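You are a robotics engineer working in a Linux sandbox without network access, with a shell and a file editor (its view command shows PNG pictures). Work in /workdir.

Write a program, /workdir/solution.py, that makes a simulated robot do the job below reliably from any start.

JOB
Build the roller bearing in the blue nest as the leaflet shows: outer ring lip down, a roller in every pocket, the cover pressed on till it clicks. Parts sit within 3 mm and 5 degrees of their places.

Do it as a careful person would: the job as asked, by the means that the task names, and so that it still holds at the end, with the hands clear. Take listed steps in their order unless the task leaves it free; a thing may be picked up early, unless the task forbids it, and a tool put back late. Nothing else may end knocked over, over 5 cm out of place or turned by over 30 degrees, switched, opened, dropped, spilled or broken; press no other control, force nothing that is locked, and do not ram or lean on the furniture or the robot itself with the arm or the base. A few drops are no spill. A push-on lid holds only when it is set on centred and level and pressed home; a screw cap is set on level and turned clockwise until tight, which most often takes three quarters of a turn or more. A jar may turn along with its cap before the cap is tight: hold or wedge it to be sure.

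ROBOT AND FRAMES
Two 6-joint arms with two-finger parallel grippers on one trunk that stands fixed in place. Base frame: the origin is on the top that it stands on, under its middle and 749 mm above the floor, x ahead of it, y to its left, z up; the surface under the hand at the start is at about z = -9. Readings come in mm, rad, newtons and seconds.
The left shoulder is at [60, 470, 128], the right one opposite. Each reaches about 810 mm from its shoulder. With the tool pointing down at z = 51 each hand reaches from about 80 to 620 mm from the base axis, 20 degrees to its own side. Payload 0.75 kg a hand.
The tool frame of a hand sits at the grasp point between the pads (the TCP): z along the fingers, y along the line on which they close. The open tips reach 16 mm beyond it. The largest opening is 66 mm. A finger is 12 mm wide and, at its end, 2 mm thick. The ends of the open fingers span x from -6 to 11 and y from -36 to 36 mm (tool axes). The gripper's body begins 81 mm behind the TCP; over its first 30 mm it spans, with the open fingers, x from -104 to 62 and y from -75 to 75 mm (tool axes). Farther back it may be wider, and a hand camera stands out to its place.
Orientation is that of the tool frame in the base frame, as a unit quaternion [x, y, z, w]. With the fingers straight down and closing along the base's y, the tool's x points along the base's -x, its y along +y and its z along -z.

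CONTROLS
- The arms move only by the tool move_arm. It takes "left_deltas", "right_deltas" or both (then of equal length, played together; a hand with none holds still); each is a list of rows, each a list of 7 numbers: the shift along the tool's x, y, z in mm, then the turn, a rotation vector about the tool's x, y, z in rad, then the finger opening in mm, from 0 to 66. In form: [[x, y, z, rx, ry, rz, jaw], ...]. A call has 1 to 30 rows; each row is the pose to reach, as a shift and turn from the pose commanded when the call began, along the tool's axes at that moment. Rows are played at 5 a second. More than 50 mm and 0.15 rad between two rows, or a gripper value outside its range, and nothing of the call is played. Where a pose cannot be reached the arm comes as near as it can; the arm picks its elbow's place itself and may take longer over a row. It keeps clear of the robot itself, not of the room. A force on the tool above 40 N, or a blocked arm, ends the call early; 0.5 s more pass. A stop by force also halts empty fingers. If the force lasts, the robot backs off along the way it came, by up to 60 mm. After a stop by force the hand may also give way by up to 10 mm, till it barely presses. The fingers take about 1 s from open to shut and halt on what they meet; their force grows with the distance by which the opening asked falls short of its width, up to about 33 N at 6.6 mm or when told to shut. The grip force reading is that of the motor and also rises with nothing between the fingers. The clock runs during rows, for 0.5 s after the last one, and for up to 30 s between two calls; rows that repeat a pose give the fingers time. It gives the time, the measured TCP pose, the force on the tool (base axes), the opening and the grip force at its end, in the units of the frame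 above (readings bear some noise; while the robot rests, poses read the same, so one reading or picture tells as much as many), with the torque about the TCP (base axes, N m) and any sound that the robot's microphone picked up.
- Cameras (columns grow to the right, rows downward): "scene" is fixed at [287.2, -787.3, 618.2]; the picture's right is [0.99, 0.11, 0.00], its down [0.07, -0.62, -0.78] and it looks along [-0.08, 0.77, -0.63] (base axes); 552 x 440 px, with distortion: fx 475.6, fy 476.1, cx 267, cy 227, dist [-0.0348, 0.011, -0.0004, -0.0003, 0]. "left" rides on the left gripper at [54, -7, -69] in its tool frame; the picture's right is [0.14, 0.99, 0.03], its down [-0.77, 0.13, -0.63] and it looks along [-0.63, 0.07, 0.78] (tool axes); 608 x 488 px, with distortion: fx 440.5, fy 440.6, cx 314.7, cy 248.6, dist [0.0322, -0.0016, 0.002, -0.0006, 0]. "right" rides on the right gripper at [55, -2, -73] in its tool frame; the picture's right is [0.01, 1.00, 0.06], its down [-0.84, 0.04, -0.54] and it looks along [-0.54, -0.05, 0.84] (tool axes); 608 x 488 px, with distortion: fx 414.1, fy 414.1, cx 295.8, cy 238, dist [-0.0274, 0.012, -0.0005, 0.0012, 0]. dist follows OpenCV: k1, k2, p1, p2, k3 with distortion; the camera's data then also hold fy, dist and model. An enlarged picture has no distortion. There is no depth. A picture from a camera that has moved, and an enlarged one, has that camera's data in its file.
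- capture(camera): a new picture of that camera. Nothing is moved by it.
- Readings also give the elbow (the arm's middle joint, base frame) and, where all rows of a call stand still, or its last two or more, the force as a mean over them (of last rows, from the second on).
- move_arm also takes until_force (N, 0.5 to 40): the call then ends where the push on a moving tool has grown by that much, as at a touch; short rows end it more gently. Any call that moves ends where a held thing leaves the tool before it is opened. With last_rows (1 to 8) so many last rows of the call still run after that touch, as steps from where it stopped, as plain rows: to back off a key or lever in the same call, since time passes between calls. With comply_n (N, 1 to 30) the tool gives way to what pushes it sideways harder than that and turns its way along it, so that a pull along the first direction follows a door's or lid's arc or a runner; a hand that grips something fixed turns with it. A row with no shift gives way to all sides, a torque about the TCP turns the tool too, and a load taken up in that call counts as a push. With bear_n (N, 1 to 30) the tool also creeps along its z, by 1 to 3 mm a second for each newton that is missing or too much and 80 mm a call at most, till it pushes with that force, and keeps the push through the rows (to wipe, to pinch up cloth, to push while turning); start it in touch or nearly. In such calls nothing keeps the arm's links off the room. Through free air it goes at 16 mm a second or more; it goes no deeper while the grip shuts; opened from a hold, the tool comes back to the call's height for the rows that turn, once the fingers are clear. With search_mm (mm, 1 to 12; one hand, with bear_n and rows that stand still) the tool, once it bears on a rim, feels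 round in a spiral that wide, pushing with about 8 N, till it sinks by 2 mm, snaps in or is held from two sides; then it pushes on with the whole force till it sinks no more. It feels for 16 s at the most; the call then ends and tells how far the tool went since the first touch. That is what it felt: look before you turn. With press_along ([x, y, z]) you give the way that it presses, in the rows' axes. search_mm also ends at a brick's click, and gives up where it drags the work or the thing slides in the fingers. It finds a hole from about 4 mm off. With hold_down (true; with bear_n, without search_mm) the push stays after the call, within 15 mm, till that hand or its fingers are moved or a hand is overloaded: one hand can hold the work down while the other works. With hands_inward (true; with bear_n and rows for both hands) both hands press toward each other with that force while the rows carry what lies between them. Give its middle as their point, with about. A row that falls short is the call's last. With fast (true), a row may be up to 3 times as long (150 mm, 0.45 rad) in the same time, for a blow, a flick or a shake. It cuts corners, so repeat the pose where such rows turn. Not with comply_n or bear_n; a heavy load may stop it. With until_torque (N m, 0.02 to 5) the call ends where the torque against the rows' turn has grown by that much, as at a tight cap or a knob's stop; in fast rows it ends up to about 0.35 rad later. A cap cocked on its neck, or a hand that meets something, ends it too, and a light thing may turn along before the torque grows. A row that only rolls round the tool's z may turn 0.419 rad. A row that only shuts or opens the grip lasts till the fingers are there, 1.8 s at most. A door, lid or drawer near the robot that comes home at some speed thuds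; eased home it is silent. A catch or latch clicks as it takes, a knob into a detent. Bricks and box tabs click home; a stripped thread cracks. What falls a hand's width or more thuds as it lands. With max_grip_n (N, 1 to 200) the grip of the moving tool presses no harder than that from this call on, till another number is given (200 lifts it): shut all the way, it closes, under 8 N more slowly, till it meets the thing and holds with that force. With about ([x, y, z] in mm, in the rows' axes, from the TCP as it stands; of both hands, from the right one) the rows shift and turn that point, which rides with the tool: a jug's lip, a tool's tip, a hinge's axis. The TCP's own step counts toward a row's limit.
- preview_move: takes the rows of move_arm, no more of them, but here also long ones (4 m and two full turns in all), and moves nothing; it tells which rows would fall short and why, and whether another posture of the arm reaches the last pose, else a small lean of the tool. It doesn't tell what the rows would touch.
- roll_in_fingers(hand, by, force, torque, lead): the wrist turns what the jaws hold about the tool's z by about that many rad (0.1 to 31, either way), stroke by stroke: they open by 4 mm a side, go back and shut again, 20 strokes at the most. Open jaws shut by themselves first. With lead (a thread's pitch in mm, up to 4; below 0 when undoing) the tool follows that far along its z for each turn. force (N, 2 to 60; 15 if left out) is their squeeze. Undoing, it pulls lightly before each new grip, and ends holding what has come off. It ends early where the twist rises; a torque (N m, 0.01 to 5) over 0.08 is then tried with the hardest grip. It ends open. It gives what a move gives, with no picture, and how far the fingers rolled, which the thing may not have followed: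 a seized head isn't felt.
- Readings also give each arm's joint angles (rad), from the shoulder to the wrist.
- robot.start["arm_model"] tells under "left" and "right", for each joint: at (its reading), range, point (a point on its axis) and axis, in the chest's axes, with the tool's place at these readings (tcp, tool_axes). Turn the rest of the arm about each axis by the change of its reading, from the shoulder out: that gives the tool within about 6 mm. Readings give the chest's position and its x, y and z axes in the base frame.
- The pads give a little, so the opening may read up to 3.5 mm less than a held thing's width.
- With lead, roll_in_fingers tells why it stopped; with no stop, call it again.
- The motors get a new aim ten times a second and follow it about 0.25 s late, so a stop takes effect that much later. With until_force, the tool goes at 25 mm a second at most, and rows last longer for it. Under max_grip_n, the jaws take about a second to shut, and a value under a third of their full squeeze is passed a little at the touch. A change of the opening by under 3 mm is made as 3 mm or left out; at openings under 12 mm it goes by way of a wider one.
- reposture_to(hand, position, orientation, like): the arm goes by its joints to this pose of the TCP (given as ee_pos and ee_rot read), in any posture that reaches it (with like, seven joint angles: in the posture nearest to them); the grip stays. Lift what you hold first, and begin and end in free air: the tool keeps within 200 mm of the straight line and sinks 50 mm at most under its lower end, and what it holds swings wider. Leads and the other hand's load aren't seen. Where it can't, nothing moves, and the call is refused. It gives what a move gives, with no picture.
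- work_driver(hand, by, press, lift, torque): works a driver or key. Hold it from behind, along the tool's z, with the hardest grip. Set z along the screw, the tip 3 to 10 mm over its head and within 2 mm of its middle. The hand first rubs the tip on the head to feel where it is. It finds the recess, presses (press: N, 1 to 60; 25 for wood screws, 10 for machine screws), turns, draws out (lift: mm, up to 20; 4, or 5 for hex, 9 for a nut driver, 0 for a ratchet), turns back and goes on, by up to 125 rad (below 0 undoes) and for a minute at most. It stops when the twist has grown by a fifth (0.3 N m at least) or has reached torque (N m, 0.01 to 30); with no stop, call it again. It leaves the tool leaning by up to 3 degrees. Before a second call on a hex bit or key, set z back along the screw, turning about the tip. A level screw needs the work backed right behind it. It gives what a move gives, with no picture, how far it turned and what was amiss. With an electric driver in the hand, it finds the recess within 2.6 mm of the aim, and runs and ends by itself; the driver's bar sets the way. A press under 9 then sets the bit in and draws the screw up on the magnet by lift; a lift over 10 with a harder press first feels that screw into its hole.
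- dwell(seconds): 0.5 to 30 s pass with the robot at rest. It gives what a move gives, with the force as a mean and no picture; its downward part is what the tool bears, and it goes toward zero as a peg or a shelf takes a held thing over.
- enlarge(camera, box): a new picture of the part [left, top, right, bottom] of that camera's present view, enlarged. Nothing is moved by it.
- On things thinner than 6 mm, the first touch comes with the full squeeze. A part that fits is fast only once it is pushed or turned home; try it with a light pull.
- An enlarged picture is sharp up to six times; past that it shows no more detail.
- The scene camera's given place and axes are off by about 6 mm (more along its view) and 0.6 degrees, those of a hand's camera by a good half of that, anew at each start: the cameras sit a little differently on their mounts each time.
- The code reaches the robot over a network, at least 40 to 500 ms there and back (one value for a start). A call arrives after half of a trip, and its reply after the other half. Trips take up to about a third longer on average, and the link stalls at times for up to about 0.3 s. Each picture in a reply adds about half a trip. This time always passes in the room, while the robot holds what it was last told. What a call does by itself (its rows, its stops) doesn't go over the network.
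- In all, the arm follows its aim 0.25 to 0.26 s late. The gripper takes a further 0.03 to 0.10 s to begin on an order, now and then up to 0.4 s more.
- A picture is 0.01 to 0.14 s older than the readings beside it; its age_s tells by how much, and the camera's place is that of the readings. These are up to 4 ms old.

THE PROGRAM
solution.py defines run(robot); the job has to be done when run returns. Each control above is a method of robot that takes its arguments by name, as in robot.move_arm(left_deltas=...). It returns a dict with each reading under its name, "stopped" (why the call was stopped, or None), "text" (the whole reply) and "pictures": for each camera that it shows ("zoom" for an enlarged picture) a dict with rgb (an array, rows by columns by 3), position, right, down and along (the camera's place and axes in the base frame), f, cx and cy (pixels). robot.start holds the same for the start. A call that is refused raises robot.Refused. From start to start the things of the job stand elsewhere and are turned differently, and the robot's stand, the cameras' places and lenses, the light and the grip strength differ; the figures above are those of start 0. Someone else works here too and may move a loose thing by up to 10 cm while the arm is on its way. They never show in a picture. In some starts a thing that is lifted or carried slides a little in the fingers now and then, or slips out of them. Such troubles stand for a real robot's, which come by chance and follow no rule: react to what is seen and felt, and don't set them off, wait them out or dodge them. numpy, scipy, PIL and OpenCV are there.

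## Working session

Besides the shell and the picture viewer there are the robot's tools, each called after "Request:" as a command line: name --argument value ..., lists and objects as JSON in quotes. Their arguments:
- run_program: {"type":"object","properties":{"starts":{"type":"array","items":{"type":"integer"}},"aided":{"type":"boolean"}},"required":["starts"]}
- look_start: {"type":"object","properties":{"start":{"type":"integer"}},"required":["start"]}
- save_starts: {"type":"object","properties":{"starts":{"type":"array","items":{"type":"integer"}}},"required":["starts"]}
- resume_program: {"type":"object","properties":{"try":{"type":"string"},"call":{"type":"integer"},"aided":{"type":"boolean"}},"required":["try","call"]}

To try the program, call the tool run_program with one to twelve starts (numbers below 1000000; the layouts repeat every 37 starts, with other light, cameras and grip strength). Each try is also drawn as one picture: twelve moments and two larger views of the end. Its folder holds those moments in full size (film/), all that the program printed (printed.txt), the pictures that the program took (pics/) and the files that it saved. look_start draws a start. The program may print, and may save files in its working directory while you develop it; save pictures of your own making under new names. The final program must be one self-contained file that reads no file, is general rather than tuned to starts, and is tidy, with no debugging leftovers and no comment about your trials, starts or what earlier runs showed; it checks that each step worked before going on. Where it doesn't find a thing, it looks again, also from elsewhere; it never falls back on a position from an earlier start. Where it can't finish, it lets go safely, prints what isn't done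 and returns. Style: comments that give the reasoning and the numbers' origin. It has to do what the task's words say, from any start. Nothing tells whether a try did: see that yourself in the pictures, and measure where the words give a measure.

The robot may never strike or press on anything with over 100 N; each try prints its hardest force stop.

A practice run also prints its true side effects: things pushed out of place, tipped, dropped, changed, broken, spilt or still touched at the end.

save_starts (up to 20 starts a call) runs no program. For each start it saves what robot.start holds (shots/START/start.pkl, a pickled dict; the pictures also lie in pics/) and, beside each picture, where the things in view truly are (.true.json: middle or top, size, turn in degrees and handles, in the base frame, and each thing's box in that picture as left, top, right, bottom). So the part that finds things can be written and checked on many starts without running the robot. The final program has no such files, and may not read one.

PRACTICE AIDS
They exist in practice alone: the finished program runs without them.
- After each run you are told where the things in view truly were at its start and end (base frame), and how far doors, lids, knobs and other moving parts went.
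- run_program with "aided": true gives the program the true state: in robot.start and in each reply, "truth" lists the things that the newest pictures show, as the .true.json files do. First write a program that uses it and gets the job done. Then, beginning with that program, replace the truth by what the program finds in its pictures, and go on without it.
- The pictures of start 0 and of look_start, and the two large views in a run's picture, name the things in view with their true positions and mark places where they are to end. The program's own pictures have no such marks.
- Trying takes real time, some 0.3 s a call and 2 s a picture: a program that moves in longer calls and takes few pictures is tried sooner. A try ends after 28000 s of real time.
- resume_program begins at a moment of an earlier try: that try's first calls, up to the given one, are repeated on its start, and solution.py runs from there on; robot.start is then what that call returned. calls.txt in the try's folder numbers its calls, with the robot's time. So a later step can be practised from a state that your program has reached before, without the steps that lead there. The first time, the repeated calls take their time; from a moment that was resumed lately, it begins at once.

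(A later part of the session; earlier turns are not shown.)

```bash
cd /workdir && cat src/c_view.py src/d_calib.py src/e_shapes.py
```

```text
# ---------------------------------------------------------------- pictures

def camera_pose(picture):
    u, _, v = np.linalg.svd(np.array([picture["right"], picture["down"], picture["along"]]).T)
    return pose_of(picture["position"], u @ v)


class View:
    """An undistorted picture of a hand's camera with the joint angles at which it was taken."""

    def __init__(self, arm, picture):
        self.arm, self.width = arm, arm.width
        self.focal = np.array([picture["f"], picture.get("fy", picture["f"])])
        self.centre = np.array([picture["cx"], picture["cy"]])
        self.lens = np.r_[np.c_[np.diag(self.focal), self.centre], [UP]]
        self.rgb = np.ascontiguousarray(picture["rgb"], np.uint8)
        if "dist" in picture:
            self.rgb = cv2.undistort(self.rgb, self.lens, np.array(picture["dist"], float))
        self.q = arm.backward(camera_pose(picture) @ inverse(arm.mount))
        self.place()

    def place(self):
        self.tool, self.pose = self.arm.tool_at(self.q), self.arm.camera_at(self.q)
        self.eye, self.axes = self.pose[:3, 3], self.pose[:3, :3]

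    def project(self, points):
        local = (points - self.eye) @ self.axes
        return local[..., :2] / np.maximum(local[..., 2:], 1e-3) * self.focal + self.centre

    def cast(self, pixels, z=0.0):
        """Where the pixels' rays meet the level z."""
        flat = (np.asarray(pixels, float) - self.centre) / self.focal
        rays = flat @ self.axes[:, :2].T + self.axes[:, 2]
        return self.eye + rays * (z - self.eye[2]) / rays[..., 2:]

    def slope(self, points):
        """How the points' pixels change as the points move: (n, 2, 3)."""
        local = (points - self.eye) @ self.axes
        flat = local[:, :2] / local[:, 2:]
        return ((self.axes.T[:2] - flat[:, :, None] * self.axes[:, 2])
                * self.focal[:, None] / local[:, 2, None, None])

    def from_above(self, image, grid, z=0.0):
        """The image as it would lie on the level z, over the grid's cells."""
        to_rays = np.c_[np.eye(3, 2) * grid.cell, np.r_[grid.corner, z] - self.eye]
        return cv2.warpPerspective(image, self.lens @ self.axes.T @ to_rays, grid.shape[::-1],
                                   flags=cv2.WARP_INVERSE_MAP | cv2.INTER_LINEAR)

    def faces(self, grid, slant):
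        """Cells in front of the camera and no farther off than slant times its height."""
        return ((apart(grid.points, self.eye) < slant * self.eye[2])
                & ((grid.points - self.eye[:2]) @ self.axes[:2, 2] > self.eye[2] * self.axes[2, 2]))

    @cached_property
    def clear(self):
        """1 where neither a finger nor the picture's border is in the way."""
        clear = np.zeros(self.rgb.shape[:2], np.uint8)
        clear[8:-8, 8:-8] = 1
        for side in (-1, 1):
            corners = self.project(carry(self.tool, finger(side, self.width, (0, 70))))
            cv2.fillConvexPoly(clear, cv2.convexHull(np.round(corners).astype(np.int32)), 0)
        return cv2.erode(clear, np.ones((7, 7)), iterations=int(round(self.focal[0] / 420)))

    def shows(self, points):
        return ndimage.map_coordinates(self.clear, self.project(points).T[::-1], order=0) > 0

    @cached_property
    def edges(self):
        """The picture's edge points, to a fraction of a pixel, and their directions."""
        log = np.log(blur(self.rgb.astype(np.float32), .8) + 25)
        slope = (cv2.Scharr(log, -1, 1, 0) + 1j * cv2.Scharr(log, -1, 0, 1)) / 32
        # Squaring lets the colours add up whichever of them rises or falls.
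        slope = np.sqrt(np.mean(slope ** 2, 2))
        steep = abs(slope)
        rows, columns = np.nonzero((steep > max(.012, 3 * np.median(steep))) & (self.clear > 0))
        at = steep[rows, columns]
        across = slope[rows, columns] / at
        before, after = (ndimage.map_coordinates(steep, [rows + s * across.imag, columns + s * across.real], order=1)
                         for s in (-1, 1))
        crest = (at > before) & (at >= after)
        spots = columns + 1j * rows + across * vertex(before, at, after)
        return np.c_[spots.real, spots.imag][crest], np.c_[-across.imag, across.real][crest]

    @cached_property
    def edge_tree(self):
        return cKDTree(edge_key(*self.edges))

    def match(self, shape, pose):
        """The shape's points that this view should show, the pixel directions across their
        edges, and how many pixels that way the nearest like edge lies."""
        points, axes = carry(pose, shape.points), pose[:3, :3].T
        shown = (np.sum((self.eye - points) * (shape.faces @ axes), 1) > 0) & self.shows(points)
        points = points[shown]
        pixels = self.project(points)
        along = self.project(points + .1 * shape.runs[shown] @ axes) - pixels
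        along /= np.linalg.norm(along, axis=1, keepdims=True) + 1e-9
        across = along[:, ::-1] * [1, -1]
        spots, runs = (e[self.edge_tree.query(edge_key(pixels, along))[1]] for e in self.edges)
        like = (abs(np.sum(runs * along, 1)) > .95) & (abs(np.sum((spots - pixels) * along, 1)) < 2.5)
        return points, across, np.where(like, np.sum((spots - pixels) * across, 1), 1e3)


def doubled(directions):
    """Directions with their angle doubled, so that opposite ones become the same."""
    x, y = directions[:, 0], directions[:, 1]
    return np.c_[x * x - y * y, 2 * x * y] / (np.hypot(x, y)[:, None] + 1e-9)


def edge_key(pixels, directions):
    return np.c_[pixels, 5 * doubled(directions)]


class Grid:
    """Square cells on the bench; columns run along x, rows along y."""

    def __init__(self, low, high, cell):
        self.corner, self.cell = np.array(low[:2], float), cell
        self.points = np.stack(np.meshgrid(np.arange(low[0], high[0], cell),
                                           np.arange(low[1], high[1], cell)), -1)
        self.shape = self.points.shape[:2]

    def place(self, columns_rows):
        return self.corner + np.asarray(columns_rows) * self.cell

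    def cells(self, points):
        """Rows and columns of the points."""
        return np.moveaxis((np.asarray(points)[..., 1::-1] - self.corner[::-1]) / self.cell, -1, 0)

    def gather(self, points, values):
        """Each column of the values summed up by the cell in which its point lies."""
        rows, columns = np.round(self.cells(points))
        inside = (rows >= 0) & (rows < self.shape[0]) & (columns >= 0) & (columns < self.shape[1])
        index = (rows * self.shape[1] + columns)[inside].astype(int)
        return [np.bincount(index, v, np.prod(self.shape)).reshape(self.shape).astype(np.float32)
                for v in values[inside].T]


def grid_round(place, reach, cell=1.0):
    return Grid(place[:2] - reach, place[:2] + reach, cell)


# ---------------------------------------------------------------- calibration

def tints(rgb, sigma=1.0):
    """Logarithms of green over red, green over blue, and green: the first two ignore shade."""
    log = np.log(blur(rgb.astype(np.float32), sigma) + 6)
    return np.dstack([log[..., 1] - log[..., 0], log[..., 1] - log[..., 2], log[..., 1]])


def bench_tint(views):
    """The bench's colour in one camera: it fills most of the pictures' upper halves."""
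    samples = np.concatenate([tints(v.rgb[:150:4, ::4]).reshape(-1, 3) for v in views])
    return np.median(samples[samples[:, 0] > 0], axis=0)


def bench_mask(view):
    """Pixels that show bare bench, its brown stains included, well away from any edge."""
    tint = tints(view.rgb, 1.5) - view.arm.bench_tint
    steep = np.hypot(*np.gradient(tint[..., 2]))
    bare = ((tint[..., 0] > -.42) & (tint[..., 0] < .25) & (blur(tint[..., 0], 8) > -.22)
            & (abs(tint[..., 1]) < .16) & (abs(tint[..., 2]) < .55) & (steep < .05))
    return cv2.erode(bare.astype(np.float32), np.ones((7, 7)), borderValue=0)


def bench_pattern(view, grid):
    """The bench's stains and mottling as this view shows them from above, and where it does."""
    shade = view.from_above(tints(view.rgb, .8)[..., 2], grid)
    seen = (view.from_above(view.bare, grid) > .99) & view.faces(grid, 1.3)
    seen = seen.astype(np.float32)
    fine, coarse = (blur(shade * seen, s) / (blur(seen, s) + 1e-6) for s in (1, 5))
    return np.tanh((fine - coarse) / .04) * seen, seen


def match_bench(views, reach):
    """Pixels of two views that show the same spot of the bench, sought within reach cells."""
    grid, half = Grid((-250, -800), (800, 800), 1.5), 16
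    patterns, seen = zip(*(bench_pattern(v, grid) for v in views))
    covered = [cv2.blur(s, (2 * half, 2 * half))[::half, ::half] > .7 for s in seen]
    matches = []
    for i, j in zip(*np.triu_indices(len(views), 1)):
        pairs = []
        for row, col in np.argwhere((covered[i] & covered[j])[3:-3, 3:-3]) * half + 3 * half:
            wide = half + reach
            score = cv2.matchTemplate(patterns[j][row - wide:row + wide, col - wide:col + wide],
                                      patterns[i][row - half:row + half, col - half:col + half],
                                      cv2.TM_CCORR_NORMED)
            _, best, _, (u, v) = cv2.minMaxLoc(score)
            if best > .6 and 0 < min(u, v) and max(u, v) < 2 * reach:
                pairs.append([col, row, col + u - reach + vertex(*score[v, u - 1:u + 2]),
                              row + v - reach + vertex(*score[v - 1:v + 2, u])])
        if len(pairs) >= 5:
            here, there = np.hsplit(np.array(pairs, float), 2)
            agree = cv2.estimateAffine2D(here.copy(), there.copy(), ransacReprojThreshold=2.5)[1][:, 0] > 0
            if agree.sum() >= 5:
                here, there = (np.pad(grid.place(p[agree]), ((0, 0), (0, 1))) for p in (here, there))
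                matches.append((i, j, views[i].project(here), views[j].project(there)))
    return matches


def calibrate(arms, views, reaches):
    """Finds the arms' errors as those under which all views agree on the bench's pattern."""
    size = len(Arm.SPREAD)
    spread = np.diag(np.tile(Arm.SPREAD, 2) ** 2)
    # Both feet stand on one stand, whose height against the bench is known to about 1 cm.
    spread[np.ix_([8, size + 8], [8, size + 8])] += 10 ** 2
    prior = np.linalg.inv(spread)
    for reach in reaches:
        matches = match_bench(views, reach)
        for tolerance in (20, 10, 5, 2, 1, 1)[0 if reach > 10 else 3:]:
            effects = np.zeros((len(views), 6, 2 * size))
            for view, effect in zip(views, effects):
                for k, change in enumerate(np.eye(size) * 1e-5):
                    moved = view.arm.camera_at(view.q, view.arm.errors + change)
                    effect[:, arms.index(view.arm) * size + k] = step_between(view.pose, moved) / 1e-5
            normal, pull = prior.copy(), prior @ np.concatenate([a.errors for a in arms])
            for i, j, here, there in matches:
                spots = views[i].cast(here)
                miss, slope = views[j].project(spots) - there, views[j].slope(spots)
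                ray_i, ray_j = (spots - views[i].eye)[:, None], (spots - views[j].eye)[:, None]
                along = slope - np.sum(slope * ray_i / ray_i[..., 2:], -1, keepdims=True) * UP
                rows = (np.dstack([along, np.cross(ray_i, along)]) @ effects[i]
                        - np.dstack([slope, np.cross(ray_j, slope)]) @ effects[j]).reshape(-1, 2 * size)
                # The patches overlap and recur in many pairs, so each counts as good to 2 px only.
                weight = np.repeat(1 / (1 + np.sum(miss ** 2, 1) / tolerance ** 2), 2) / 2 ** 2
                normal += rows.T @ (rows * weight[:, None])
                pull += rows.T @ (weight * miss.ravel())
            for arm, step in zip(arms, np.split(np.linalg.solve(normal, pull), 2)):
                arm.errors = arm.errors - step
            for view in views:
                view.place()
    misses = [np.linalg.norm(views[j].project(views[i].cast(a)) - b, axis=1) for i, j, a, b in matches]
    return np.concatenate(misses or [[np.inf]]), normal


# ---------------------------------------------------------------- the parts' shapes

def rim(radius, z, lean=0, centre=(0, 0, 0)):
    """A round edge as rows of point, direction and the way its face looks: that leans outward
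    from straight up by so many degrees."""
    out = unit(np.linspace(0, 2 * np.pi, int(20 + 2 * radius), endpoint=False))
    lean = np.radians(lean)
    return np.c_[out * radius + z * UP + centre, np.cross(UP, out), out * np.sin(lean) + UP * np.cos(lean)]


def pocket_rims(radius, z):
    """What the cage's posts keep of a round edge about each pocket."""
    rows = np.concatenate([rim(radius, z, 0, centre) for centre in POCKETS])
    return rows[abs(apart(rows, (0, 0)) - 34.5) < 4.8]


def laid(rows, z):
    """Edges turned so that their axis runs along x at the height z."""
    return rows @ np.kron(np.eye(3), rot_y(np.pi / 2).T) + np.r_[z * UP, np.zeros(6)]


class Shape:
    """A part's sizes, its weight (N, by its volume) and its edges about the middle of its foot.
    It looks the same after a turn by period degrees, or after any turn if that is 0."""

    def __init__(self, name, bore, radius, height, weight, rims, period=0):
        self.name, self.weight, self.period = name, weight, period
        self.sizes, self.rows = np.array([bore, radius, height]), np.concatenate(rims)
        self.resize(1.0)

    def resize(self, scale):
        self.scale = scale
        self.bore, self.radius, self.height = self.sizes * scale
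        self.points, self.runs, self.faces = self.rows[:, :3] * scale, self.rows[:, 3:6], self.rows[:, 6:]
        return self


# Sizes in mm, measured in calibrated close pictures and given for an outer ring of 100 mm.
POCKETS = 34.5 * unit(np.radians(np.arange(0, 360, 36)))
NEST = Shape("nest", 50.5, 60, 6, 0, [rim(52.3, 6), rim(58.8, 6), rim(50.5, 4, -45), rim(60, 5, 45),
                                      rim(50.5, 0, -90), rim(60, 0, 90)])
OUTER = Shape("outer ring", 42.5, 50, 31, 5.2,
              [rim(43.7, 31), rim(48.8, 31), rim(42.5, 29.8, -45), rim(50, 29.8, 45)])
LIP = Shape("lip", 40.4, 42.5, 2.3, 0, [rim(41.5, 2.3, -90), rim(40.4, 1.3, -90)])
INNER = Shape("inner ring", 19, 26.5, 31, 2.6,
              [rim(20.2, 31), rim(24.8, 31), rim(19, 29.8, -45), rim(26.5, 29, 45)])
COVER = Shape("cover", 29, 42, 4.4, 1.1, [rim(29.3, 4.3), rim(41.3, 4.4), rim(42, 3.5, 45)])
CAGE = Shape("cage", 29, 40, 26.3, 1.9, [pocket_rims(9.25, 26.3), pocket_rims(8.05, 25.1)], 36)
ROLLER = Shape("roller", 0, 7.7, 23, .3, [rim(6.7, 23), rim(7.7, 22, 45)])
# In the fingers a roller also shows the rim of its foot.
LIFTED = Shape("roller", 0, 7.7, 23, .3, [ROLLER.rows, rim(7.7, 1, 90), rim(7.7, 1, 90)])
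LYING = Shape("lying roller", 0, 11.5, 15.4, .3, [laid(rim(r, s * z, 90 - s * lean), 7.7) for s in (-1, 1)
                                                  for r, z, lean in ((6.7, 11.5, 45), (7.7, 10.5, 90))], 180)
SHAPES = NEST, OUTER, LIP, INNER, COVER, CAGE, ROLLER, LIFTED, LYING
# Where each part's foot sits in the bearing, in the order of the leaflet. The cage's floor is 2.5 thick.
SEATS = {OUTER: [0 * UP], CAGE: [0 * UP], ROLLER: list(POCKETS + 2.5 * UP), COVER: [26.3 * UP], INNER: [0 * UP]}


def outline_map(views, grid, z):
    """The views' edges laid on the level z. Those that truly lie there fall on each other."""
    coarse = Grid(grid.corner, grid.place(grid.shape[::-1]), 4 * grid.cell)
    spots, runs, seen = [], [], 0
    for view in views:
        pixels, along = view.edges
        here = view.cast(pixels, z)
        steep = apart(here, view.eye) < 1.3 * view.eye[2]
        spots.append(here[steep])
        runs.append(doubled((view.cast(pixels + along, z) - here)[steep]))
        seen = seen + view.from_above(view.clear, coarse, z) * view.faces(coarse, 1.3).astype(np.float32)
    seen = cv2.resize(seen, grid.shape[::-1])
    return [blur(m, .8) / (seen + .5) for m in grid.gather(np.concatenate(spots), np.concatenate(runs))]


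def likely_poses(shape, views, grid, feet, count):
    """The count poses on the grid, with the foot at one of the heights, that best suit the edges."""
    reach = int(shape.radius + shape.height)
    stamp = Grid((-reach, -reach), (reach + 1, reach + 1), 1)
    best, poses, which = np.full(grid.shape, -np.inf), [], np.zeros(grid.shape, int)
    for foot in feet:
        maps = outline_map(views, grid, foot + shape.points[:, 2].mean())
        for yaw in range(0, shape.period or 1, shape.period // 12 or 1):
            rest = pose_of(rot=rot_z(np.radians(yaw)))
            wanted = stamp.gather(carry(rest, shape.points), doubled(shape.runs @ rest[:3, :3].T))
            score = sum(cv2.filter2D(m, -1, w, borderType=cv2.BORDER_CONSTANT) for m, w in zip(maps, wanted))
            which[score > best], best = len(poses), np.maximum(best, score)
            poses.append(shifted(rest, foot * UP))
    rows, columns = np.nonzero((best == ndimage.maximum_filter(best, 9)) & (best > 1e-3))
    order = np.argsort(-best[rows, columns])[:count]
    return [shifted(poses[which[r, c]], np.r_[grid.points[r, c], 0]) for r, c in zip(rows[order], columns[order])]


def fit(shape, guess, views, spread, axes=np.eye(3)):
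    """The pose near the guess at which the shape lies on the pictures' edges, and the share of
    its points that then do. spread: how far the guess may be off along the axes (mm) and about
    them (rad)."""
    top = carry(guess, shape.height * UP)
    views = [v for v in views if apart(top, v.eye) < 1.3 * v.eye[2] or len(views) == 1]
    views = [v for v in views if len(v.match(shape, guess)[0]) > .25 * len(shape.points)]
    views = sorted(views, key=lambda v: np.linalg.norm(v.eye - top) / v.focal[0])[:8]
    prior = np.kron(np.eye(2), axes) / spread
    prior = prior @ prior.T
    pose, hits = guess, [[0]]
    for tolerance in (2, 1.5, 1, .7, .5, .4, .3, .3, .3):
        normal, pull, hits = prior.copy(), prior @ step_between(pose, guess), [np.zeros(10)]
        for view in views:
            points, across, miss = view.match(shape, pose)
            pixels_per_mm = view.focal[0] / np.linalg.norm(view.eye - top)
            slope = np.einsum("ni,nij->nj", across, view.slope(points))
            rows = np.c_[slope, np.cross(points - pose[:3, 3], slope)]
            weight = np.exp(-np.minimum(.5 * (miss / max(tolerance * pixels_per_mm, .7)) ** 2, 50))
            normal += rows.T @ (rows * weight[:, None])
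            pull += rows.T @ (weight * miss)
            hits.append(abs(miss) < max(.45 * pixels_per_mm, 1))
        pose = nudged(pose, np.linalg.solve(normal, pull))
    return pose, np.concatenate(hits).mean()


def best_fit(shape, guesses, *how):
    return max((fit(shape, guess, *how) for guess in guesses), key=lambda found: found[1])


def tint_map(views, grid, z):
    """Colour against the bench's on the level z, as most of the views have it; 0 where unseen."""
    layers = np.full((len(views), *grid.shape, 3), np.inf, np.float32)
    for view, layer in zip(views, layers):
        seen = (view.from_above(view.clear, grid, z) > 0) & view.faces(grid, 1.3)
        layer[seen] = view.from_above(tints(view.rgb, .7), grid, z)[seen] - view.arm.bench_tint
    layers.sort(0)
    middle = np.take_along_axis(layers, np.isfinite(layers).sum(0, keepdims=True) // 2, 0)[0]
    return np.nan_to_num(middle, posinf=0)


def likely_patches(image, grid, size, border, yaws, count=1, split=0):
    """Poses of rectangles of that size (or pairs of them, split mm to either side) in which the
    image most exceeds its value on a border round them, and by how much."""
    reach = np.ceil((np.hypot(*size) / 2 + split + 1.5 * border) / grid.cell) * grid.cell
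    stamp = Grid((-reach, -reach), (reach + .1, reach + .1), grid.cell)
    scores = []
    for yaw in yaws:
        outside = np.max(abs(abs(stamp.points @ rot_z(yaw)[:2, :2]) - [0, split]) - np.array(size) / 2, -1)
        core, whole = (np.clip(.5 + (margin - outside) / grid.cell, 0, 1) for margin in (0, border))
        scores.append(cv2.filter2D(image, -1, core / core.sum() - (whole - core) / (whole - core).sum()))
    best, which = np.max(scores, 0), np.argmax(scores, 0)
    peaks = sorted(zip(*np.nonzero(best == ndimage.maximum_filter(best, 9))), key=lambda p: -best[p])
    return [(pose_of((*grid.points[p], 0), rot_z(yaws[which[p]])), best[p]) for p in peaks[:count]]
```

```bash
cd /workdir && cat src/f_bench.py src/g_plan.py dev/hooks.py dev/lib.py dev/ed.py tmp/pics.py tmp/tr.py tmp/txt.py tmp/pl.py
```

```text
# ---------------------------------------------------------------- what stands on the bench

class Part:
    def __init__(self, shape, pose, support=1.0):
        self.shape, self.pose, self.support = shape, pose, support
        self.seat = None

    @property
    def place(self):
        return self.pose[:3, 3]

    def points(self):
        return carry(self.pose, self.shape.points[::2])


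# How far a first guess at a part that stands on something may be off: mm in x, y, z, rad about them.
STANDING = (3, 3, 2, .001, .001, .1)


def sheet(xs, ys, z, gap=5):
    """Points all over a level rectangle."""
    spans = [np.linspace(low, high, int((high - low) / gap) + 2) for low, high in (xs, ys)]
    return np.stack(np.meshgrid(*spans, z), -1).reshape(-1, 3)


def column(centre, radius, low, high):
    return np.concatenate([rim(radius, z, 0, (*centre[:2], 0))[::5, :3] for z in np.arange(high, low, -20)])


def outside_box(points, low, high):
    """Distance from a box; below zero inside it."""
    beyond = np.maximum(low - points, points - high)
    return np.linalg.norm(np.maximum(beyond, 0), axis=-1) + np.minimum(beyond.max(-1), 0)


def hand_clearance(tool, jaws, obstacles):
    """How far the fingers, between two openings, and the hand's body stay from the obstacles."""
    local = carry(inverse(tool), obstacles) - TIP
    local[:, 1] = abs(local[:, 1])
    back = np.clip(-local[:, 2:], 0, 70)
    fingers = outside_box(local, [-5, jaws[0] / 2, -90] + back * [-.27, .06, 0],
                          [5, jaws[1] / 2 + 1.5, 0] + back * [.27, .43, 0])
    # The fingers' rail, the camera, and the box on the other side, from the fingertips.
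    boxes = np.array([[[-33, -78, -220], [28, 78, -85]], [[20, -22, -110], [66, 22, -78]],
                      [[-120, -30, -160], [0, 30, -102]]])
    lowest = carry(tool, TIP)[2] + np.min(boxes * tool[2, :3], 1).sum(1).min()
    return fingers.min(), min(lowest, *(outside_box(local, *box).min() for box in boxes))


class Bench:
    """Where the nest, the parts and everything in their way stand."""

    def __init__(self, arms, views):
        # The loose parts, those in the bearing, and where one was wrongly thought to be.
        self.parts, self.fitted, self.ghosts = [], [], []
        self.rest = np.zeros((0, 3))
        self.whole = Grid((-160, -580), (640, 580), 1.0)
        self.nest = self.find_nest(views)
        scale, grid = NEST.scale, Grid((-160, -620), (700, 620), 2.0)
        tint = tint_map(views, grid, 13)
        degrees = np.radians(np.arange(-90, 90))
        # The red holder is 230 by 96 mm and 15 high, the nest's plate 136 mm square.
        self.holder = likely_patches(np.float32(tint[..., 0] < -.7), grid, (230 * scale, 96 * scale), 10,
                                     degrees[::2])[0][0]
        near = grid_round(self.nest[:3, 3], 110, 2.0)
        self.nest[:3, :3] = likely_patches(np.clip(-tint_map(views, near, 11)[..., 1], .1, .3), near,
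                                           (136 * scale,) * 2, 8, degrees[45:135])[0][0][:3, :3]
        # The leaflet, 424 mm wide, faces the robot from beyond the nest. Its lowest strip is
        # sought, as the rest rises, by 1.4 mm for each mm, and is smeared in the map.
        paper = np.clip(-tint[..., 0], .04, .14) * (tint[..., 0] > -.7) + np.clip(tint[..., 2], 0, .4) / 4
        self.leaflet = likely_patches(paper * (grid.points[..., 0] > 340), grid, (60, 424 * scale), 30,
                                      degrees[65:116])[0][0] @ pose_of((-40, 0, 0))
        self.tabs = carry(self.nest, [(x * scale, y * scale, -3) for x in (-48, 48) for y in (-78, 78)])
        page = sheet((0, 200), (-220 * scale, 220 * scale), 0, 8)
        self.fixed = np.concatenate([
            carry(self.holder, sheet((-115, 115), (-48, 48), 15) * scale),
            carry(self.nest, np.r_[sheet((-68, 68), (-68, 68), 0, 4) * scale, NEST.points[::2]]),
            carry(self.leaflet, page + (1.4 * page[:, :1] + 5) * UP),
            *(sheet((-8, 8), (-8, 8), 0) + tab for tab in self.tabs),
            # The robot's own pole and the feet of its arms.
            column((0, 0), 55, 0, 55), column((0, 0), 38, 55, 400),
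            *(column(a.shoulder, r, low, high) for a in arms for r, low, high in ((85, 0, 85), (55, 85, 200)))])
        # Spots to set a part down on: in front of the robot, where the bench's colour shows.
        bare = cv2.blur(np.float32((abs(tint[..., 0] + .05) < .25) & (abs(tint[..., 1]) < .16)), (25, 25)) > .9
        spots = np.pad(grid.points[::10, ::10][bare[::10, ::10]], ((0, 0), (0, 1)))
        self.spots = spots[outside_box(spots[:, :2], np.array([120, -480]), np.array([480, 480])) <= 0]
        self.take_stock(views, self.whole)

    def find_nest(self, views):
        """The nest's pose. Its black seat also gives the scale, which all parts share."""
        found = []
        for scale in (.96, 1, 1.04):
            NEST.resize(scale)
            found += [fit(NEST, p, views, STANDING) for p in likely_poses(NEST, views, self.whole, [12], 2)]
        pose, support = max(found, key=lambda f: f[1])
        scales, supports = np.arange(.92, 1.085, .01), []
        for scale in scales:
            NEST.resize(scale)
            supports.append(fit(NEST, pose, views, STANDING)[1])
        if max(supports) < .5:
            raise Trouble("the nest was not found")
        for shape in SHAPES:
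            shape.resize(np.average(scales, weights=np.maximum(np.array(supports) - .8 * max(supports), 0)))
        return fit(NEST, pose, views, STANDING)[0]

    def loose(self, shape):
        """The loose parts of that kind, the best seen first."""
        kinds = (ROLLER, LYING) if shape in (ROLLER, LYING) else (shape,)
        return sorted((p for p in self.parts if p.shape in kinds), key=lambda p: -p.support)

    def free_seats(self, shape):
        return [s for s in SEATS[ROLLER if shape is LYING else shape] if all(p.seat is not s for p in self.fitted)]

    def assembly(self):
        """The edges of the nest with what shows of the bearing so far."""
        hidden = () if self.free_seats(COVER) else (CAGE, ROLLER)
        rims = [p.shape.rows + np.r_[p.seat, np.zeros(6)] for p in self.fitted if p.shape not in hidden]
        return Shape("bearing", *OUTER.sizes, 0, rims or [NEST.rows]).resize(NEST.scale)

    def vacant(self, place, radius):
        """False where something else is known to be, whose edges a part could be mistaken in."""
        x, y, _ = carry(inverse(self.leaflet), place)
        return (not (x > -radius and abs(y) < 225 + x / 2) and apart(place, (0, 0)) > 50 + radius
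                and all(not p.shape.bore + 3 - radius < apart(place, p.place) < p.shape.radius + radius - 5
                        and not (p.shape is ROLLER and apart(place, p.place) < 12)
                        for p in self.parts + self.fitted))

    def take_stock(self, views, grid):
        """Finds the loose parts on the grid anew. Doubtful ones are kept, as each is looked at
        closely before it is taken."""
        low, high = grid.points[0, 0] + 10, grid.points[-1, -1] - 10
        self.parts = [p for p in self.parts if outside_box(p.place[:2], low, high) > -p.shape.radius]
        # Heights of the bench, the nest's tabs, a hole of the holder, the nest or rest, the holder.
        for kinds, least in (({OUTER: [0, 12]}, .4), ({COVER: [0, 12]}, .45), ({CAGE: [0, 12]}, .35),
                             ({INNER: [0, 12]}, .45), ({ROLLER: [0, 4, 8, 12, 16], LYING: [0, 13]}, .33)):
            lacking = len(self.free_seats([*kinds][0])) - sum(p.support > .5 for p in self.loose([*kinds][0]))
            found = [Part(shape, *fit(shape, pose, views, STANDING)) for shape, feet in kinds.items() if lacking > 0
                     for pose in self.guesses(shape, views, grid, feet, lacking)
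                     if self.vacant(pose[:3, 3], shape.radius)]
            for part in found:
                part.support -= .15 * sum(apart(part.place, ghost) < 8 for ghost in self.ghosts)
            for part in sorted(found, key=lambda p: -p.support):
                if part.support > least and part.place[2] > -3 and lacking > 0 and self.vacant(part.place, part.shape.radius):
                    lacking -= 1 if part.support > .55 else .4
                    self.parts.append(part)
                    note('found', part.shape.name, part.place, part.support)  #DBG
                    if part.shape is COVER and not len(self.rest):
                        self.find_rest(views, part.place)

    def guesses(self, shape, views, grid, feet, count):
        if shape is not LYING:
            return likely_poses(shape, views, grid, feet, 4 + 3 * count)
        # A lying roller has few edges, but mirrors the ceiling in a band of 21 by 10 mm that is
        # less green than the bench.
        poses, others = [], cKDTree(np.r_[self.rest, self.fixed])
        for foot in feet:
            pale = -tint_map(views, grid, foot + 13)[..., 0]
            pale = np.clip(pale, -.05, .25) * (ndimage.maximum_filter(pale, 3) < .6)
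            poses += [at_height(pose, foot) for pose, contrast
                      in likely_patches(pale, grid, (21, 10), 4, np.radians(np.arange(0, 180, 6)), 60)
                      if contrast > .05 and others.query(pose[:3, 3] + (foot + 8) * UP)[0] > 5]
        return poses

    def find_rest(self, views, place):
        """The two wooden rails under the cover: 104 mm long, 8 wide, 44 over both."""
        grid = grid_round(place, 90)
        wood = np.float32(tint_map(views, grid, 12)[..., 0] < -.17)
        wood[abs(apart(grid.points, place) - 35.5 * COVER.scale) < 8] = .3
        rest = likely_patches(wood, grid, (104, 8), 5, np.radians(np.arange(0, 180, 3)), split=18)[0][0]
        # The cover hides where they end, so they are taken to stand out on either side of it.
        ends = carry(inverse(rest), place)[0] + np.array([-66, 66])
        self.rest = carry(rest, np.concatenate([sheet(ends, (y - 4, y + 4), 12, 3) for y in (-18, 18)]))

    def obstacles(self, place, reach, *spared):
        """Points on all that stands within reach of the place."""
        parts = [p for p in self.parts + self.fitted if p not in spared]
        # The wall behind the bench is 62 cm off or more, and well behind the farthest part.
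        far = max([620] + [p.place[0] + 100 for p in self.parts if p.support > .55])
        wall = sheet((0, 400), (-600, 600), far, 25)[:, ::-1]
        points = np.concatenate([self.fixed, self.rest, wall] + [p.points() for p in parts])
        return np.r_[points[apart(points, place) < reach], [-1e3 * UP]]


# ---------------------------------------------------------------- planning

# Height at which fingers and loads travel: over the finished bearing's 45 mm.
TRAVEL = 60.0
# How far below its top the fingertips take each part (mm).
DEPTHS = {OUTER: 18, CAGE: 8, ROLLER: 8, COVER: 6, INNER: 9, LYING: 11}
# The fingers open by this much more than the part's width, to take it and to let it go.
GAP_TAKING, GAP_LEAVING = 13, 8

# A grip is the tool's pose in the part's frame; a move takes the part from one pose to another.
Grip = namedtuple("Grip", "tool width cost")
Move = namedtuple("Move", "cost arm grip start goal")


def grip_at(tips, yaw, lean, width, cost=0):
    return Grip(pose_of(tips, tool_rot(*np.radians([yaw, lean]))) @ pose_of(-TIP), width, cost)


def grips_of(shape):
    """Grips astride the part or astride its wall. Leaning extends the reach and avoids things."""
    z, wall = shape.height - DEPTHS[shape], shape.radius - shape.bore
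    ways = [(0, 0, 2 * shape.radius, 0)] * int(2 * shape.radius < OPEN)
    if shape.bore:
        ways += [(side * (shape.bore + wall / 2), 0, wall, 2 * len(ways)) for side in (-1, 1)]
    if shape is LYING:
        ways = [(0, 0, shape.height, 0), (0, 90, 2 * shape.radius, 1)]
    return [grip_at((0, y, z), yaw, lean, width, cost + (lean / 13) ** 2)
            for lean in (0, 12, -12, 24, -24, 34) for y, yaw, width, cost in ways]


def tips_at(tool, z):
    return shifted(tool, UP * (z - carry(tool, TIP)[2]))


def drawn_back(tool):
    """The tool drawn back along the fingers to where its camera sees what it is about to take."""
    z = carry(tool, TIP)[2]
    return shifted(tool, tool[:3, 2] * (max(TRAVEL + 5, z + 35) - z) / tool[2, 2])


def awkwardness(arm, tool, jaws, obstacles):
    """How ill the pose suits: for reach, on the way to it too, and for room round the hand."""
    strain = arm.strain(tool)
    if np.isinf(strain):
        return strain
    strain = max(strain, arm.strain(tips_at(tool, TRAVEL + 20)), arm.strain(drawn_back(tool)))
    fingers, body = hand_clearance(tool, jaws, obstacles)
    return strain + (max(7 - fingers, 0) / 2) ** 2 + (max(25 - body, 0) / 5) ** 2


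def best_turn(arm, grip, gap, poses, obstacles):
    """The least awkward of the part's poses, with its cost."""
    jaws = (grip.width, min(grip.width + gap, OPEN))
    return min(((awkwardness(arm, pose @ grip.tool, jaws, obstacles), pose) for pose in poses),
               key=lambda option: option[0])


def alike(shape, pose):
    """Poses in which the part looks the same."""
    return [pose @ pose_of(rot=rot_z(np.radians(yaw))) for yaw in range(0, 360, shape.period or 9)]


def plan(bench, arms, part, grips, goals):
    """The cheapest move of the part to one of the goals (cost and pose), turned any way there."""
    best = Move(np.inf, *[None] * 4)
    here = bench.obstacles(part.place, 240, part)
    theres = [bench.obstacles(goal[:3, 3], 240, part, *bench.fitted * int(apart(goal[:3, 3], bench.nest[:3, 3]) < 50))
              for _, goal in goals]
    for grip in grips:
        for arm in (a for a in arms if grip.cost < best.cost):
            taking, start = best_turn(arm, grip, GAP_TAKING, alike(part.shape, part.pose), here)
            for (extra, goal), there in zip(goals, theres):
                # The nearer the goal is to the shoulder, the more exactly the arm moves.
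                cost = grip.cost + taking + extra + apart(goal[:3, 3], arm.shoulder) / 200
                if cost < best.cost:
                    turns = [nudged(goal, np.r_[0, 0, 0, UP * yaw]) for yaw in np.radians(range(0, 360, 18))]
                    setting, goal = best_turn(arm, grip, GAP_LEAVING, turns, there)
                    if cost + 1.5 * setting < best.cost:
                        best = Move(cost + 1.5 * setting, arm, grip, start, goal)
    return best


def parking_spots(bench, arms, part):
    """Free spots of the bench with their costs: best is where the nest's nearer arm reaches well."""
    arm = min(arms, key=lambda a: apart(a.shoulder, bench.nest[:3, 3]))
    room = cKDTree(bench.obstacles(part.place, np.inf, part)[:, :2]).query(bench.spots[:, :2])[0] - part.shape.radius
    costs = ((np.maximum(45 - room, 0) / 15) ** 2 + apart(bench.spots, part.place) / 200
             + (np.maximum(apart(bench.spots, arm.shoulder) - 480, 0) / 30) ** 2)
    spots = []
    for i in np.argsort(costs):
        if room[i] > 15 and all(apart(bench.spots[i], spot) > 50 for _, spot in spots):
            spots.append((costs[i], bench.spots[i]))
    return spots[:16]


def plan_aside(bench, arms, part):
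    """A move of the part to a free spot of the bench."""
    goals = [(cost, pose_of(spot)) for cost, spot in parking_spots(bench, arms, part)]
    return plan(bench, arms, part, grips_of(part.shape), goals)


def plan_upright(bench, arms, part):
    """A move that stands a lying roller up: it is taken with the hand leaning one way and set
    down with it leaning the other. The bench leaves room for 78 degrees, and the roller, which
    topples only from 30 degrees on, rights itself for the rest."""
    tilt = rot_y(np.radians(78))
    lowest = np.min(LYING.points @ tilt[2])
    goals = [(cost, pose_of(spot - lowest * UP, tilt)) for cost, spot in parking_spots(bench, arms, part)]
    return plan(bench, arms, part, [grip_at((0, 0, 5), 0, 42, LYING.height)], goals)



import pickle, traceback
np.set_printoptions(suppress=True, linewidth=200, precision=2)
LOG = dict(views=[], sends=[])
def fmt(x):
    if isinstance(x, (list, tuple)): return '[' + ' '.join(fmt(y) for y in x) + ']'
    if isinstance(x, np.ndarray): return '[' + ' '.join('%.1f' % y for y in x.ravel()) + ']'
    if isinstance(x, (float, np.floating)): return '%.2f' % x
    return str(x)
NOTES = []
def note(*a):
    NOTES.append(' '.join(['%3d' % len(LOG['views']), *map(fmt, a)]))
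    open('notes.txt', 'a').write(NOTES[-1] + '\n')
_init = View.__init__
def init(self, arm, picture):
    _init(self, arm, picture)
    LOG['views'].append((self, dict(hand=arm.hand, width=arm.width, pic={k: v for k, v in picture.items() if k != 'rgb'})))
View.__init__ = init
_read = Arm.read
def read(self, reply):
    _read(self, reply)
    LOG['sends'].append((self.hand, len(LOG['views']), self.q, self.width, self.force, reply['text']))
    odd = [l for l in reply['text'].split('\n') if l and not l.startswith(('left_', 'right_', 'time_s', 'chest'))]
    odd = [l for l in odd if any(w in l for w in ('reach', 'ound', 'click', 'thud', 'topp', 'short', 'left the', 'clear of'))]
    if odd and len(LOG['sends']) > 2: note('   !', self.hand, ' | '.join(odd)[:260])
Arm.read = read
_job = Job.__init__
def job(self, robot):
    _job(self, robot); LOG['job'] = self
Job.__init__ = job
_run = run
def run(robot):
    try: _run(robot)
    except Trouble as t: print("GAVE UP", t)
    except Exception: print(traceback.format_exc()[-900:])
    j = LOG['job']
    print('fitted', j.bench and len(j.bench.fitted), 'click', j.clicked, 'circles', sum(' circle ' in n for n in NOTES), 'presses', sum(' press 6 3' in n for n in NOTES), 'stops', sum('passed its limit' in n for n in NOTES))
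    for n in [n for n in NOTES if 'TROUBLE' in n][:8]: print(n.replace('TROUBLE ', ''))
    pickle.dump(dict(views=[dict(d, info=getattr(v, 'info', None)) for v, d in LOG['views']], sends=LOG['sends'], start=dict(robot.start),
                     errors=[a.errors for a in j.arms], scale=NEST.scale, nest=j.bench and j.bench.nest), open('log.pkl', 'wb'))
import glob,pickle,sys,time,types,numpy as np,cv2
sys.path[:0]=['/workdir/tmp']
from mont import mont,plot
np.set_printoptions(suppress=True,linewidth=200,precision=2)
S=types.ModuleType('S'); sys.modules['S']=S
for f in sorted(glob.glob('/workdir/src/[a-z]_*.py')): exec(compile(open(f).read(),f,'exec'),S.__dict__)
globals().update({k:v for k,v in S.__dict__.items() if not k.startswith('__')})
class Fake: pass
def load(run,cal=True):
    D=pickle.load(open(f'/workdir/runs/{run}/data.pkl','rb')); r=Fake(); r.start=D['start']
    arms=[Arm(r,h) for h in('left','right')]; A=dict(zip(('left','right'),arms))
    if cal:
        for a,e in zip(arms,np.load(f'/workdir/tmp/cal_{run}.npy')): a.errors=e
    V=[View(A[h],p) for h,p in D['pics']]
    for a in arms: a.bench_tint=bench_tint([v for v in V if v.arm is a])
    return D,arms,V
RUNS=sorted([f.split('/')[-2] for f in glob.glob('/workdir/runs/01[34]_start*/data.pkl')],key=lambda r:int(r.split('start')[1]))
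def load7(run):
    D=pickle.load(open(f'/workdir/runs/{run}/data.pkl','rb')); r=Fake(); r.start=D['start']
    arms=[Arm(r,h) for h in('left','right')]; A=dict(zip(('left','right'),arms))
    for a,e in zip(arms,np.load(f'/workdir/tmp/cal_{run}.npy')): a.errors=e
    V=[View(A[p['h']],p['pic']) for p in D['pics']]
    for v,p in zip(V,D['pics']): v.tag=p['tag']
    return D,arms,V
def note(*a): print(*[np.round(x,2).tolist() if isinstance(x,(np.ndarray,float,np.floating)) else x for x in a])
S.note=lambda *a:None
def log(run):
    D=pickle.load(open(f'/workdir/runs/{run}/log.pkl','rb')); r=Fake(); r.start=D['start']
    arms=[Arm(r,h) for h in('left','right')]; D['A']=dict(zip(('left','right'),arms))
    for a,e in zip(arms,D['errors']): a.errors=e
    for s in SHAPES: s.resize(D['scale'])
    fs=[f for f in sorted(glob.glob(f'/workdir/runs/{run}/pics/*.png'),key=lambda f:int(f.split('/')[-1].split('_')[0])) if '/000_' not in f]
    def view(n):
        d=D['views'][n-1]; v=View(D['A'][d['hand']],dict(d['pic'],rgb=cv2.imread(fs[n-1])[...,::-1])); v.width=d['width']; v.info=d['info']; return v
    D['view']=view; D['arms']=arms
    for a in arms: a.bench_tint=bench_tint([view(n) for n in range(1,47) if D['views'][n-1]['hand']==a.hand])
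    return D
def sub(f,a,b):
    f='/workdir/src/'+f+'.py'; s=open(f).read(); assert s.count(a)==1,(f,a,s.count(a)); open(f,'w').write(s.replace(a,b))
def between(f,a,b,new):
    f='/workdir/src/'+f+'.py'; s=open(f).read(); assert s.count(a)==1,(f,a,s.count(a)); i=s.index(a); j=s.index(b,i) if b else len(s); open(f,'w').write(s[:i]+new+s[j:])
import sys,glob; sys.path[:0]=['/workdir/tmp']
from mont import mont
# usage: pics.py run cols scale n n a-b ...   (numbers as in printed.txt)
F=[];L=[]
cols,scale=int(sys.argv[1]),float(sys.argv[2])
for a in sys.argv[3:]:
    if 'start' in a: run=a; fs=[f for f in sorted(glob.glob(f'/workdir/runs/{run}/pics/*.png'),key=lambda f:int(f.split('/')[-1].split('_')[0])) if '/000_' not in f]; continue
    r=[int(x) for x in a.split('-')]
    for i in range(r[0],r[-1]+1):
        if i<=len(fs): F.append(fs[i-1]); L.append(f'{run} {i}')
mont(F,'/workdir/tmp/m1.png',cols,scale,L)
import sys; sys.path[:0]=['/workdir/dev']
from lib import *
np.set_printoptions(precision=1,formatter={'float':lambda x:'%.1f'%x})
D=pickle.load(open(f'/workdir/runs/{sys.argv[1]}/log.pkl','rb')); r=Fake(); r.start=D['start']; A={h:Arm(r,h) for h in('left','right')}
for a,e in zip(A.values(),D['errors']): a.errors=e
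for i,(h,n,q,w,f,t) in enumerate(D['sends']):
    if str(n) in sys.argv[2:] or ('stops' in sys.argv and 'limit' in t):
        a=A[h]; T=a.tool_at(q); p=carry(T,TIP)
        print(h[0],n,p,'r%.0f'%apart(p,a.shoulder),'spare %.0f'%(606-np.linalg.norm(T[:3,3]-200*T[:3,2]-a.shoulder)),'w',w,rot_z(-a.side*q[0])@f,*[l[:24]+l[45:75] for l in t.split('\n') if l.startswith(('stopped','heard'))])
import sys,re,pickle,glob,collections
C=collections.Counter()
for f in glob.glob(f'/workdir/runs/{sys.argv[1]}*/log.pkl'):
    for s in pickle.load(open(f,'rb'))['sends'][2:]:
        for l in s[-1].split('\n'): C[re.sub(r'[-\d.]+','#',l)[:150]]+=1
for k,v in C.items():
    if v<200: print(v,k)
import sys,os,warnings; sys.path[:0]=['/workdir/dev']; warnings.simplefilter('ignore')
from lib import *
def bench(run,fresh=False):
    D,arms,V=load(run); f=f'/workdir/tmp/bench_{run}.pkl'
    if fresh or not os.path.exists(f):
        B=Bench(arms,V); pickle.dump((dict(B.__dict__,parts=[(SHAPES.index(p.shape),p.pose,p.support) for p in B.parts],whole=None),NEST.scale),open(f,'wb'))
    d,s=pickle.load(open(f,'rb')); B=Bench.__new__(Bench); B.__dict__=d; B.parts=[Part(SHAPES[i],p,u) for i,p,u in d['parts']]
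    for x in SHAPES: x.resize(s)
    return B,arms,V
def desc(m):
    if np.isinf(m.cost): return 'INF'
    sp=lambda p:m.arm.upper+m.arm.fore-np.linalg.norm(p[:3,3]-p[:3,2]*200-m.arm.shoulder)
    return '%s%.0f/%d/%d,%d'%(m.arm.hand[0],m.cost,round(-np.degrees(np.arcsin(m.grip.tool[2,0]))),sp(m.start@m.grip.tool),sp(m.goal@m.grip.tool))
if __name__=='__main__':
  for run in [r for r in RUNS if r.split('start')[1] in sys.argv[1:]]:
    B,arms,V=bench(run); o=[]; t=time.time()
    for p in B.parts:
        if p.shape is LYING: o.append('LY(%d,%d %.2f) %s|%s'%(*p.place[:2],p.support,desc(plan_upright(B,arms,p)),desc(plan_aside(B,arms,p)))); continue
        m=plan(B,arms,p,grips_of(p.shape),[(0,B.nest@pose_of(s*NEST.scale)) for s in SEATS[p.shape]])
        if m.cost>8 or p.support<.55: o.append('%s(%d,%d %.2f) %s'%(p.shape.name[:3],*p.place[:2],p.support,desc(m)))
    print(run[9:],'nest',B.nest[:2,3].round(),len(B.parts),len(B.spots),'%.0fs'%(time.time()-t),*o,flush=True)
```

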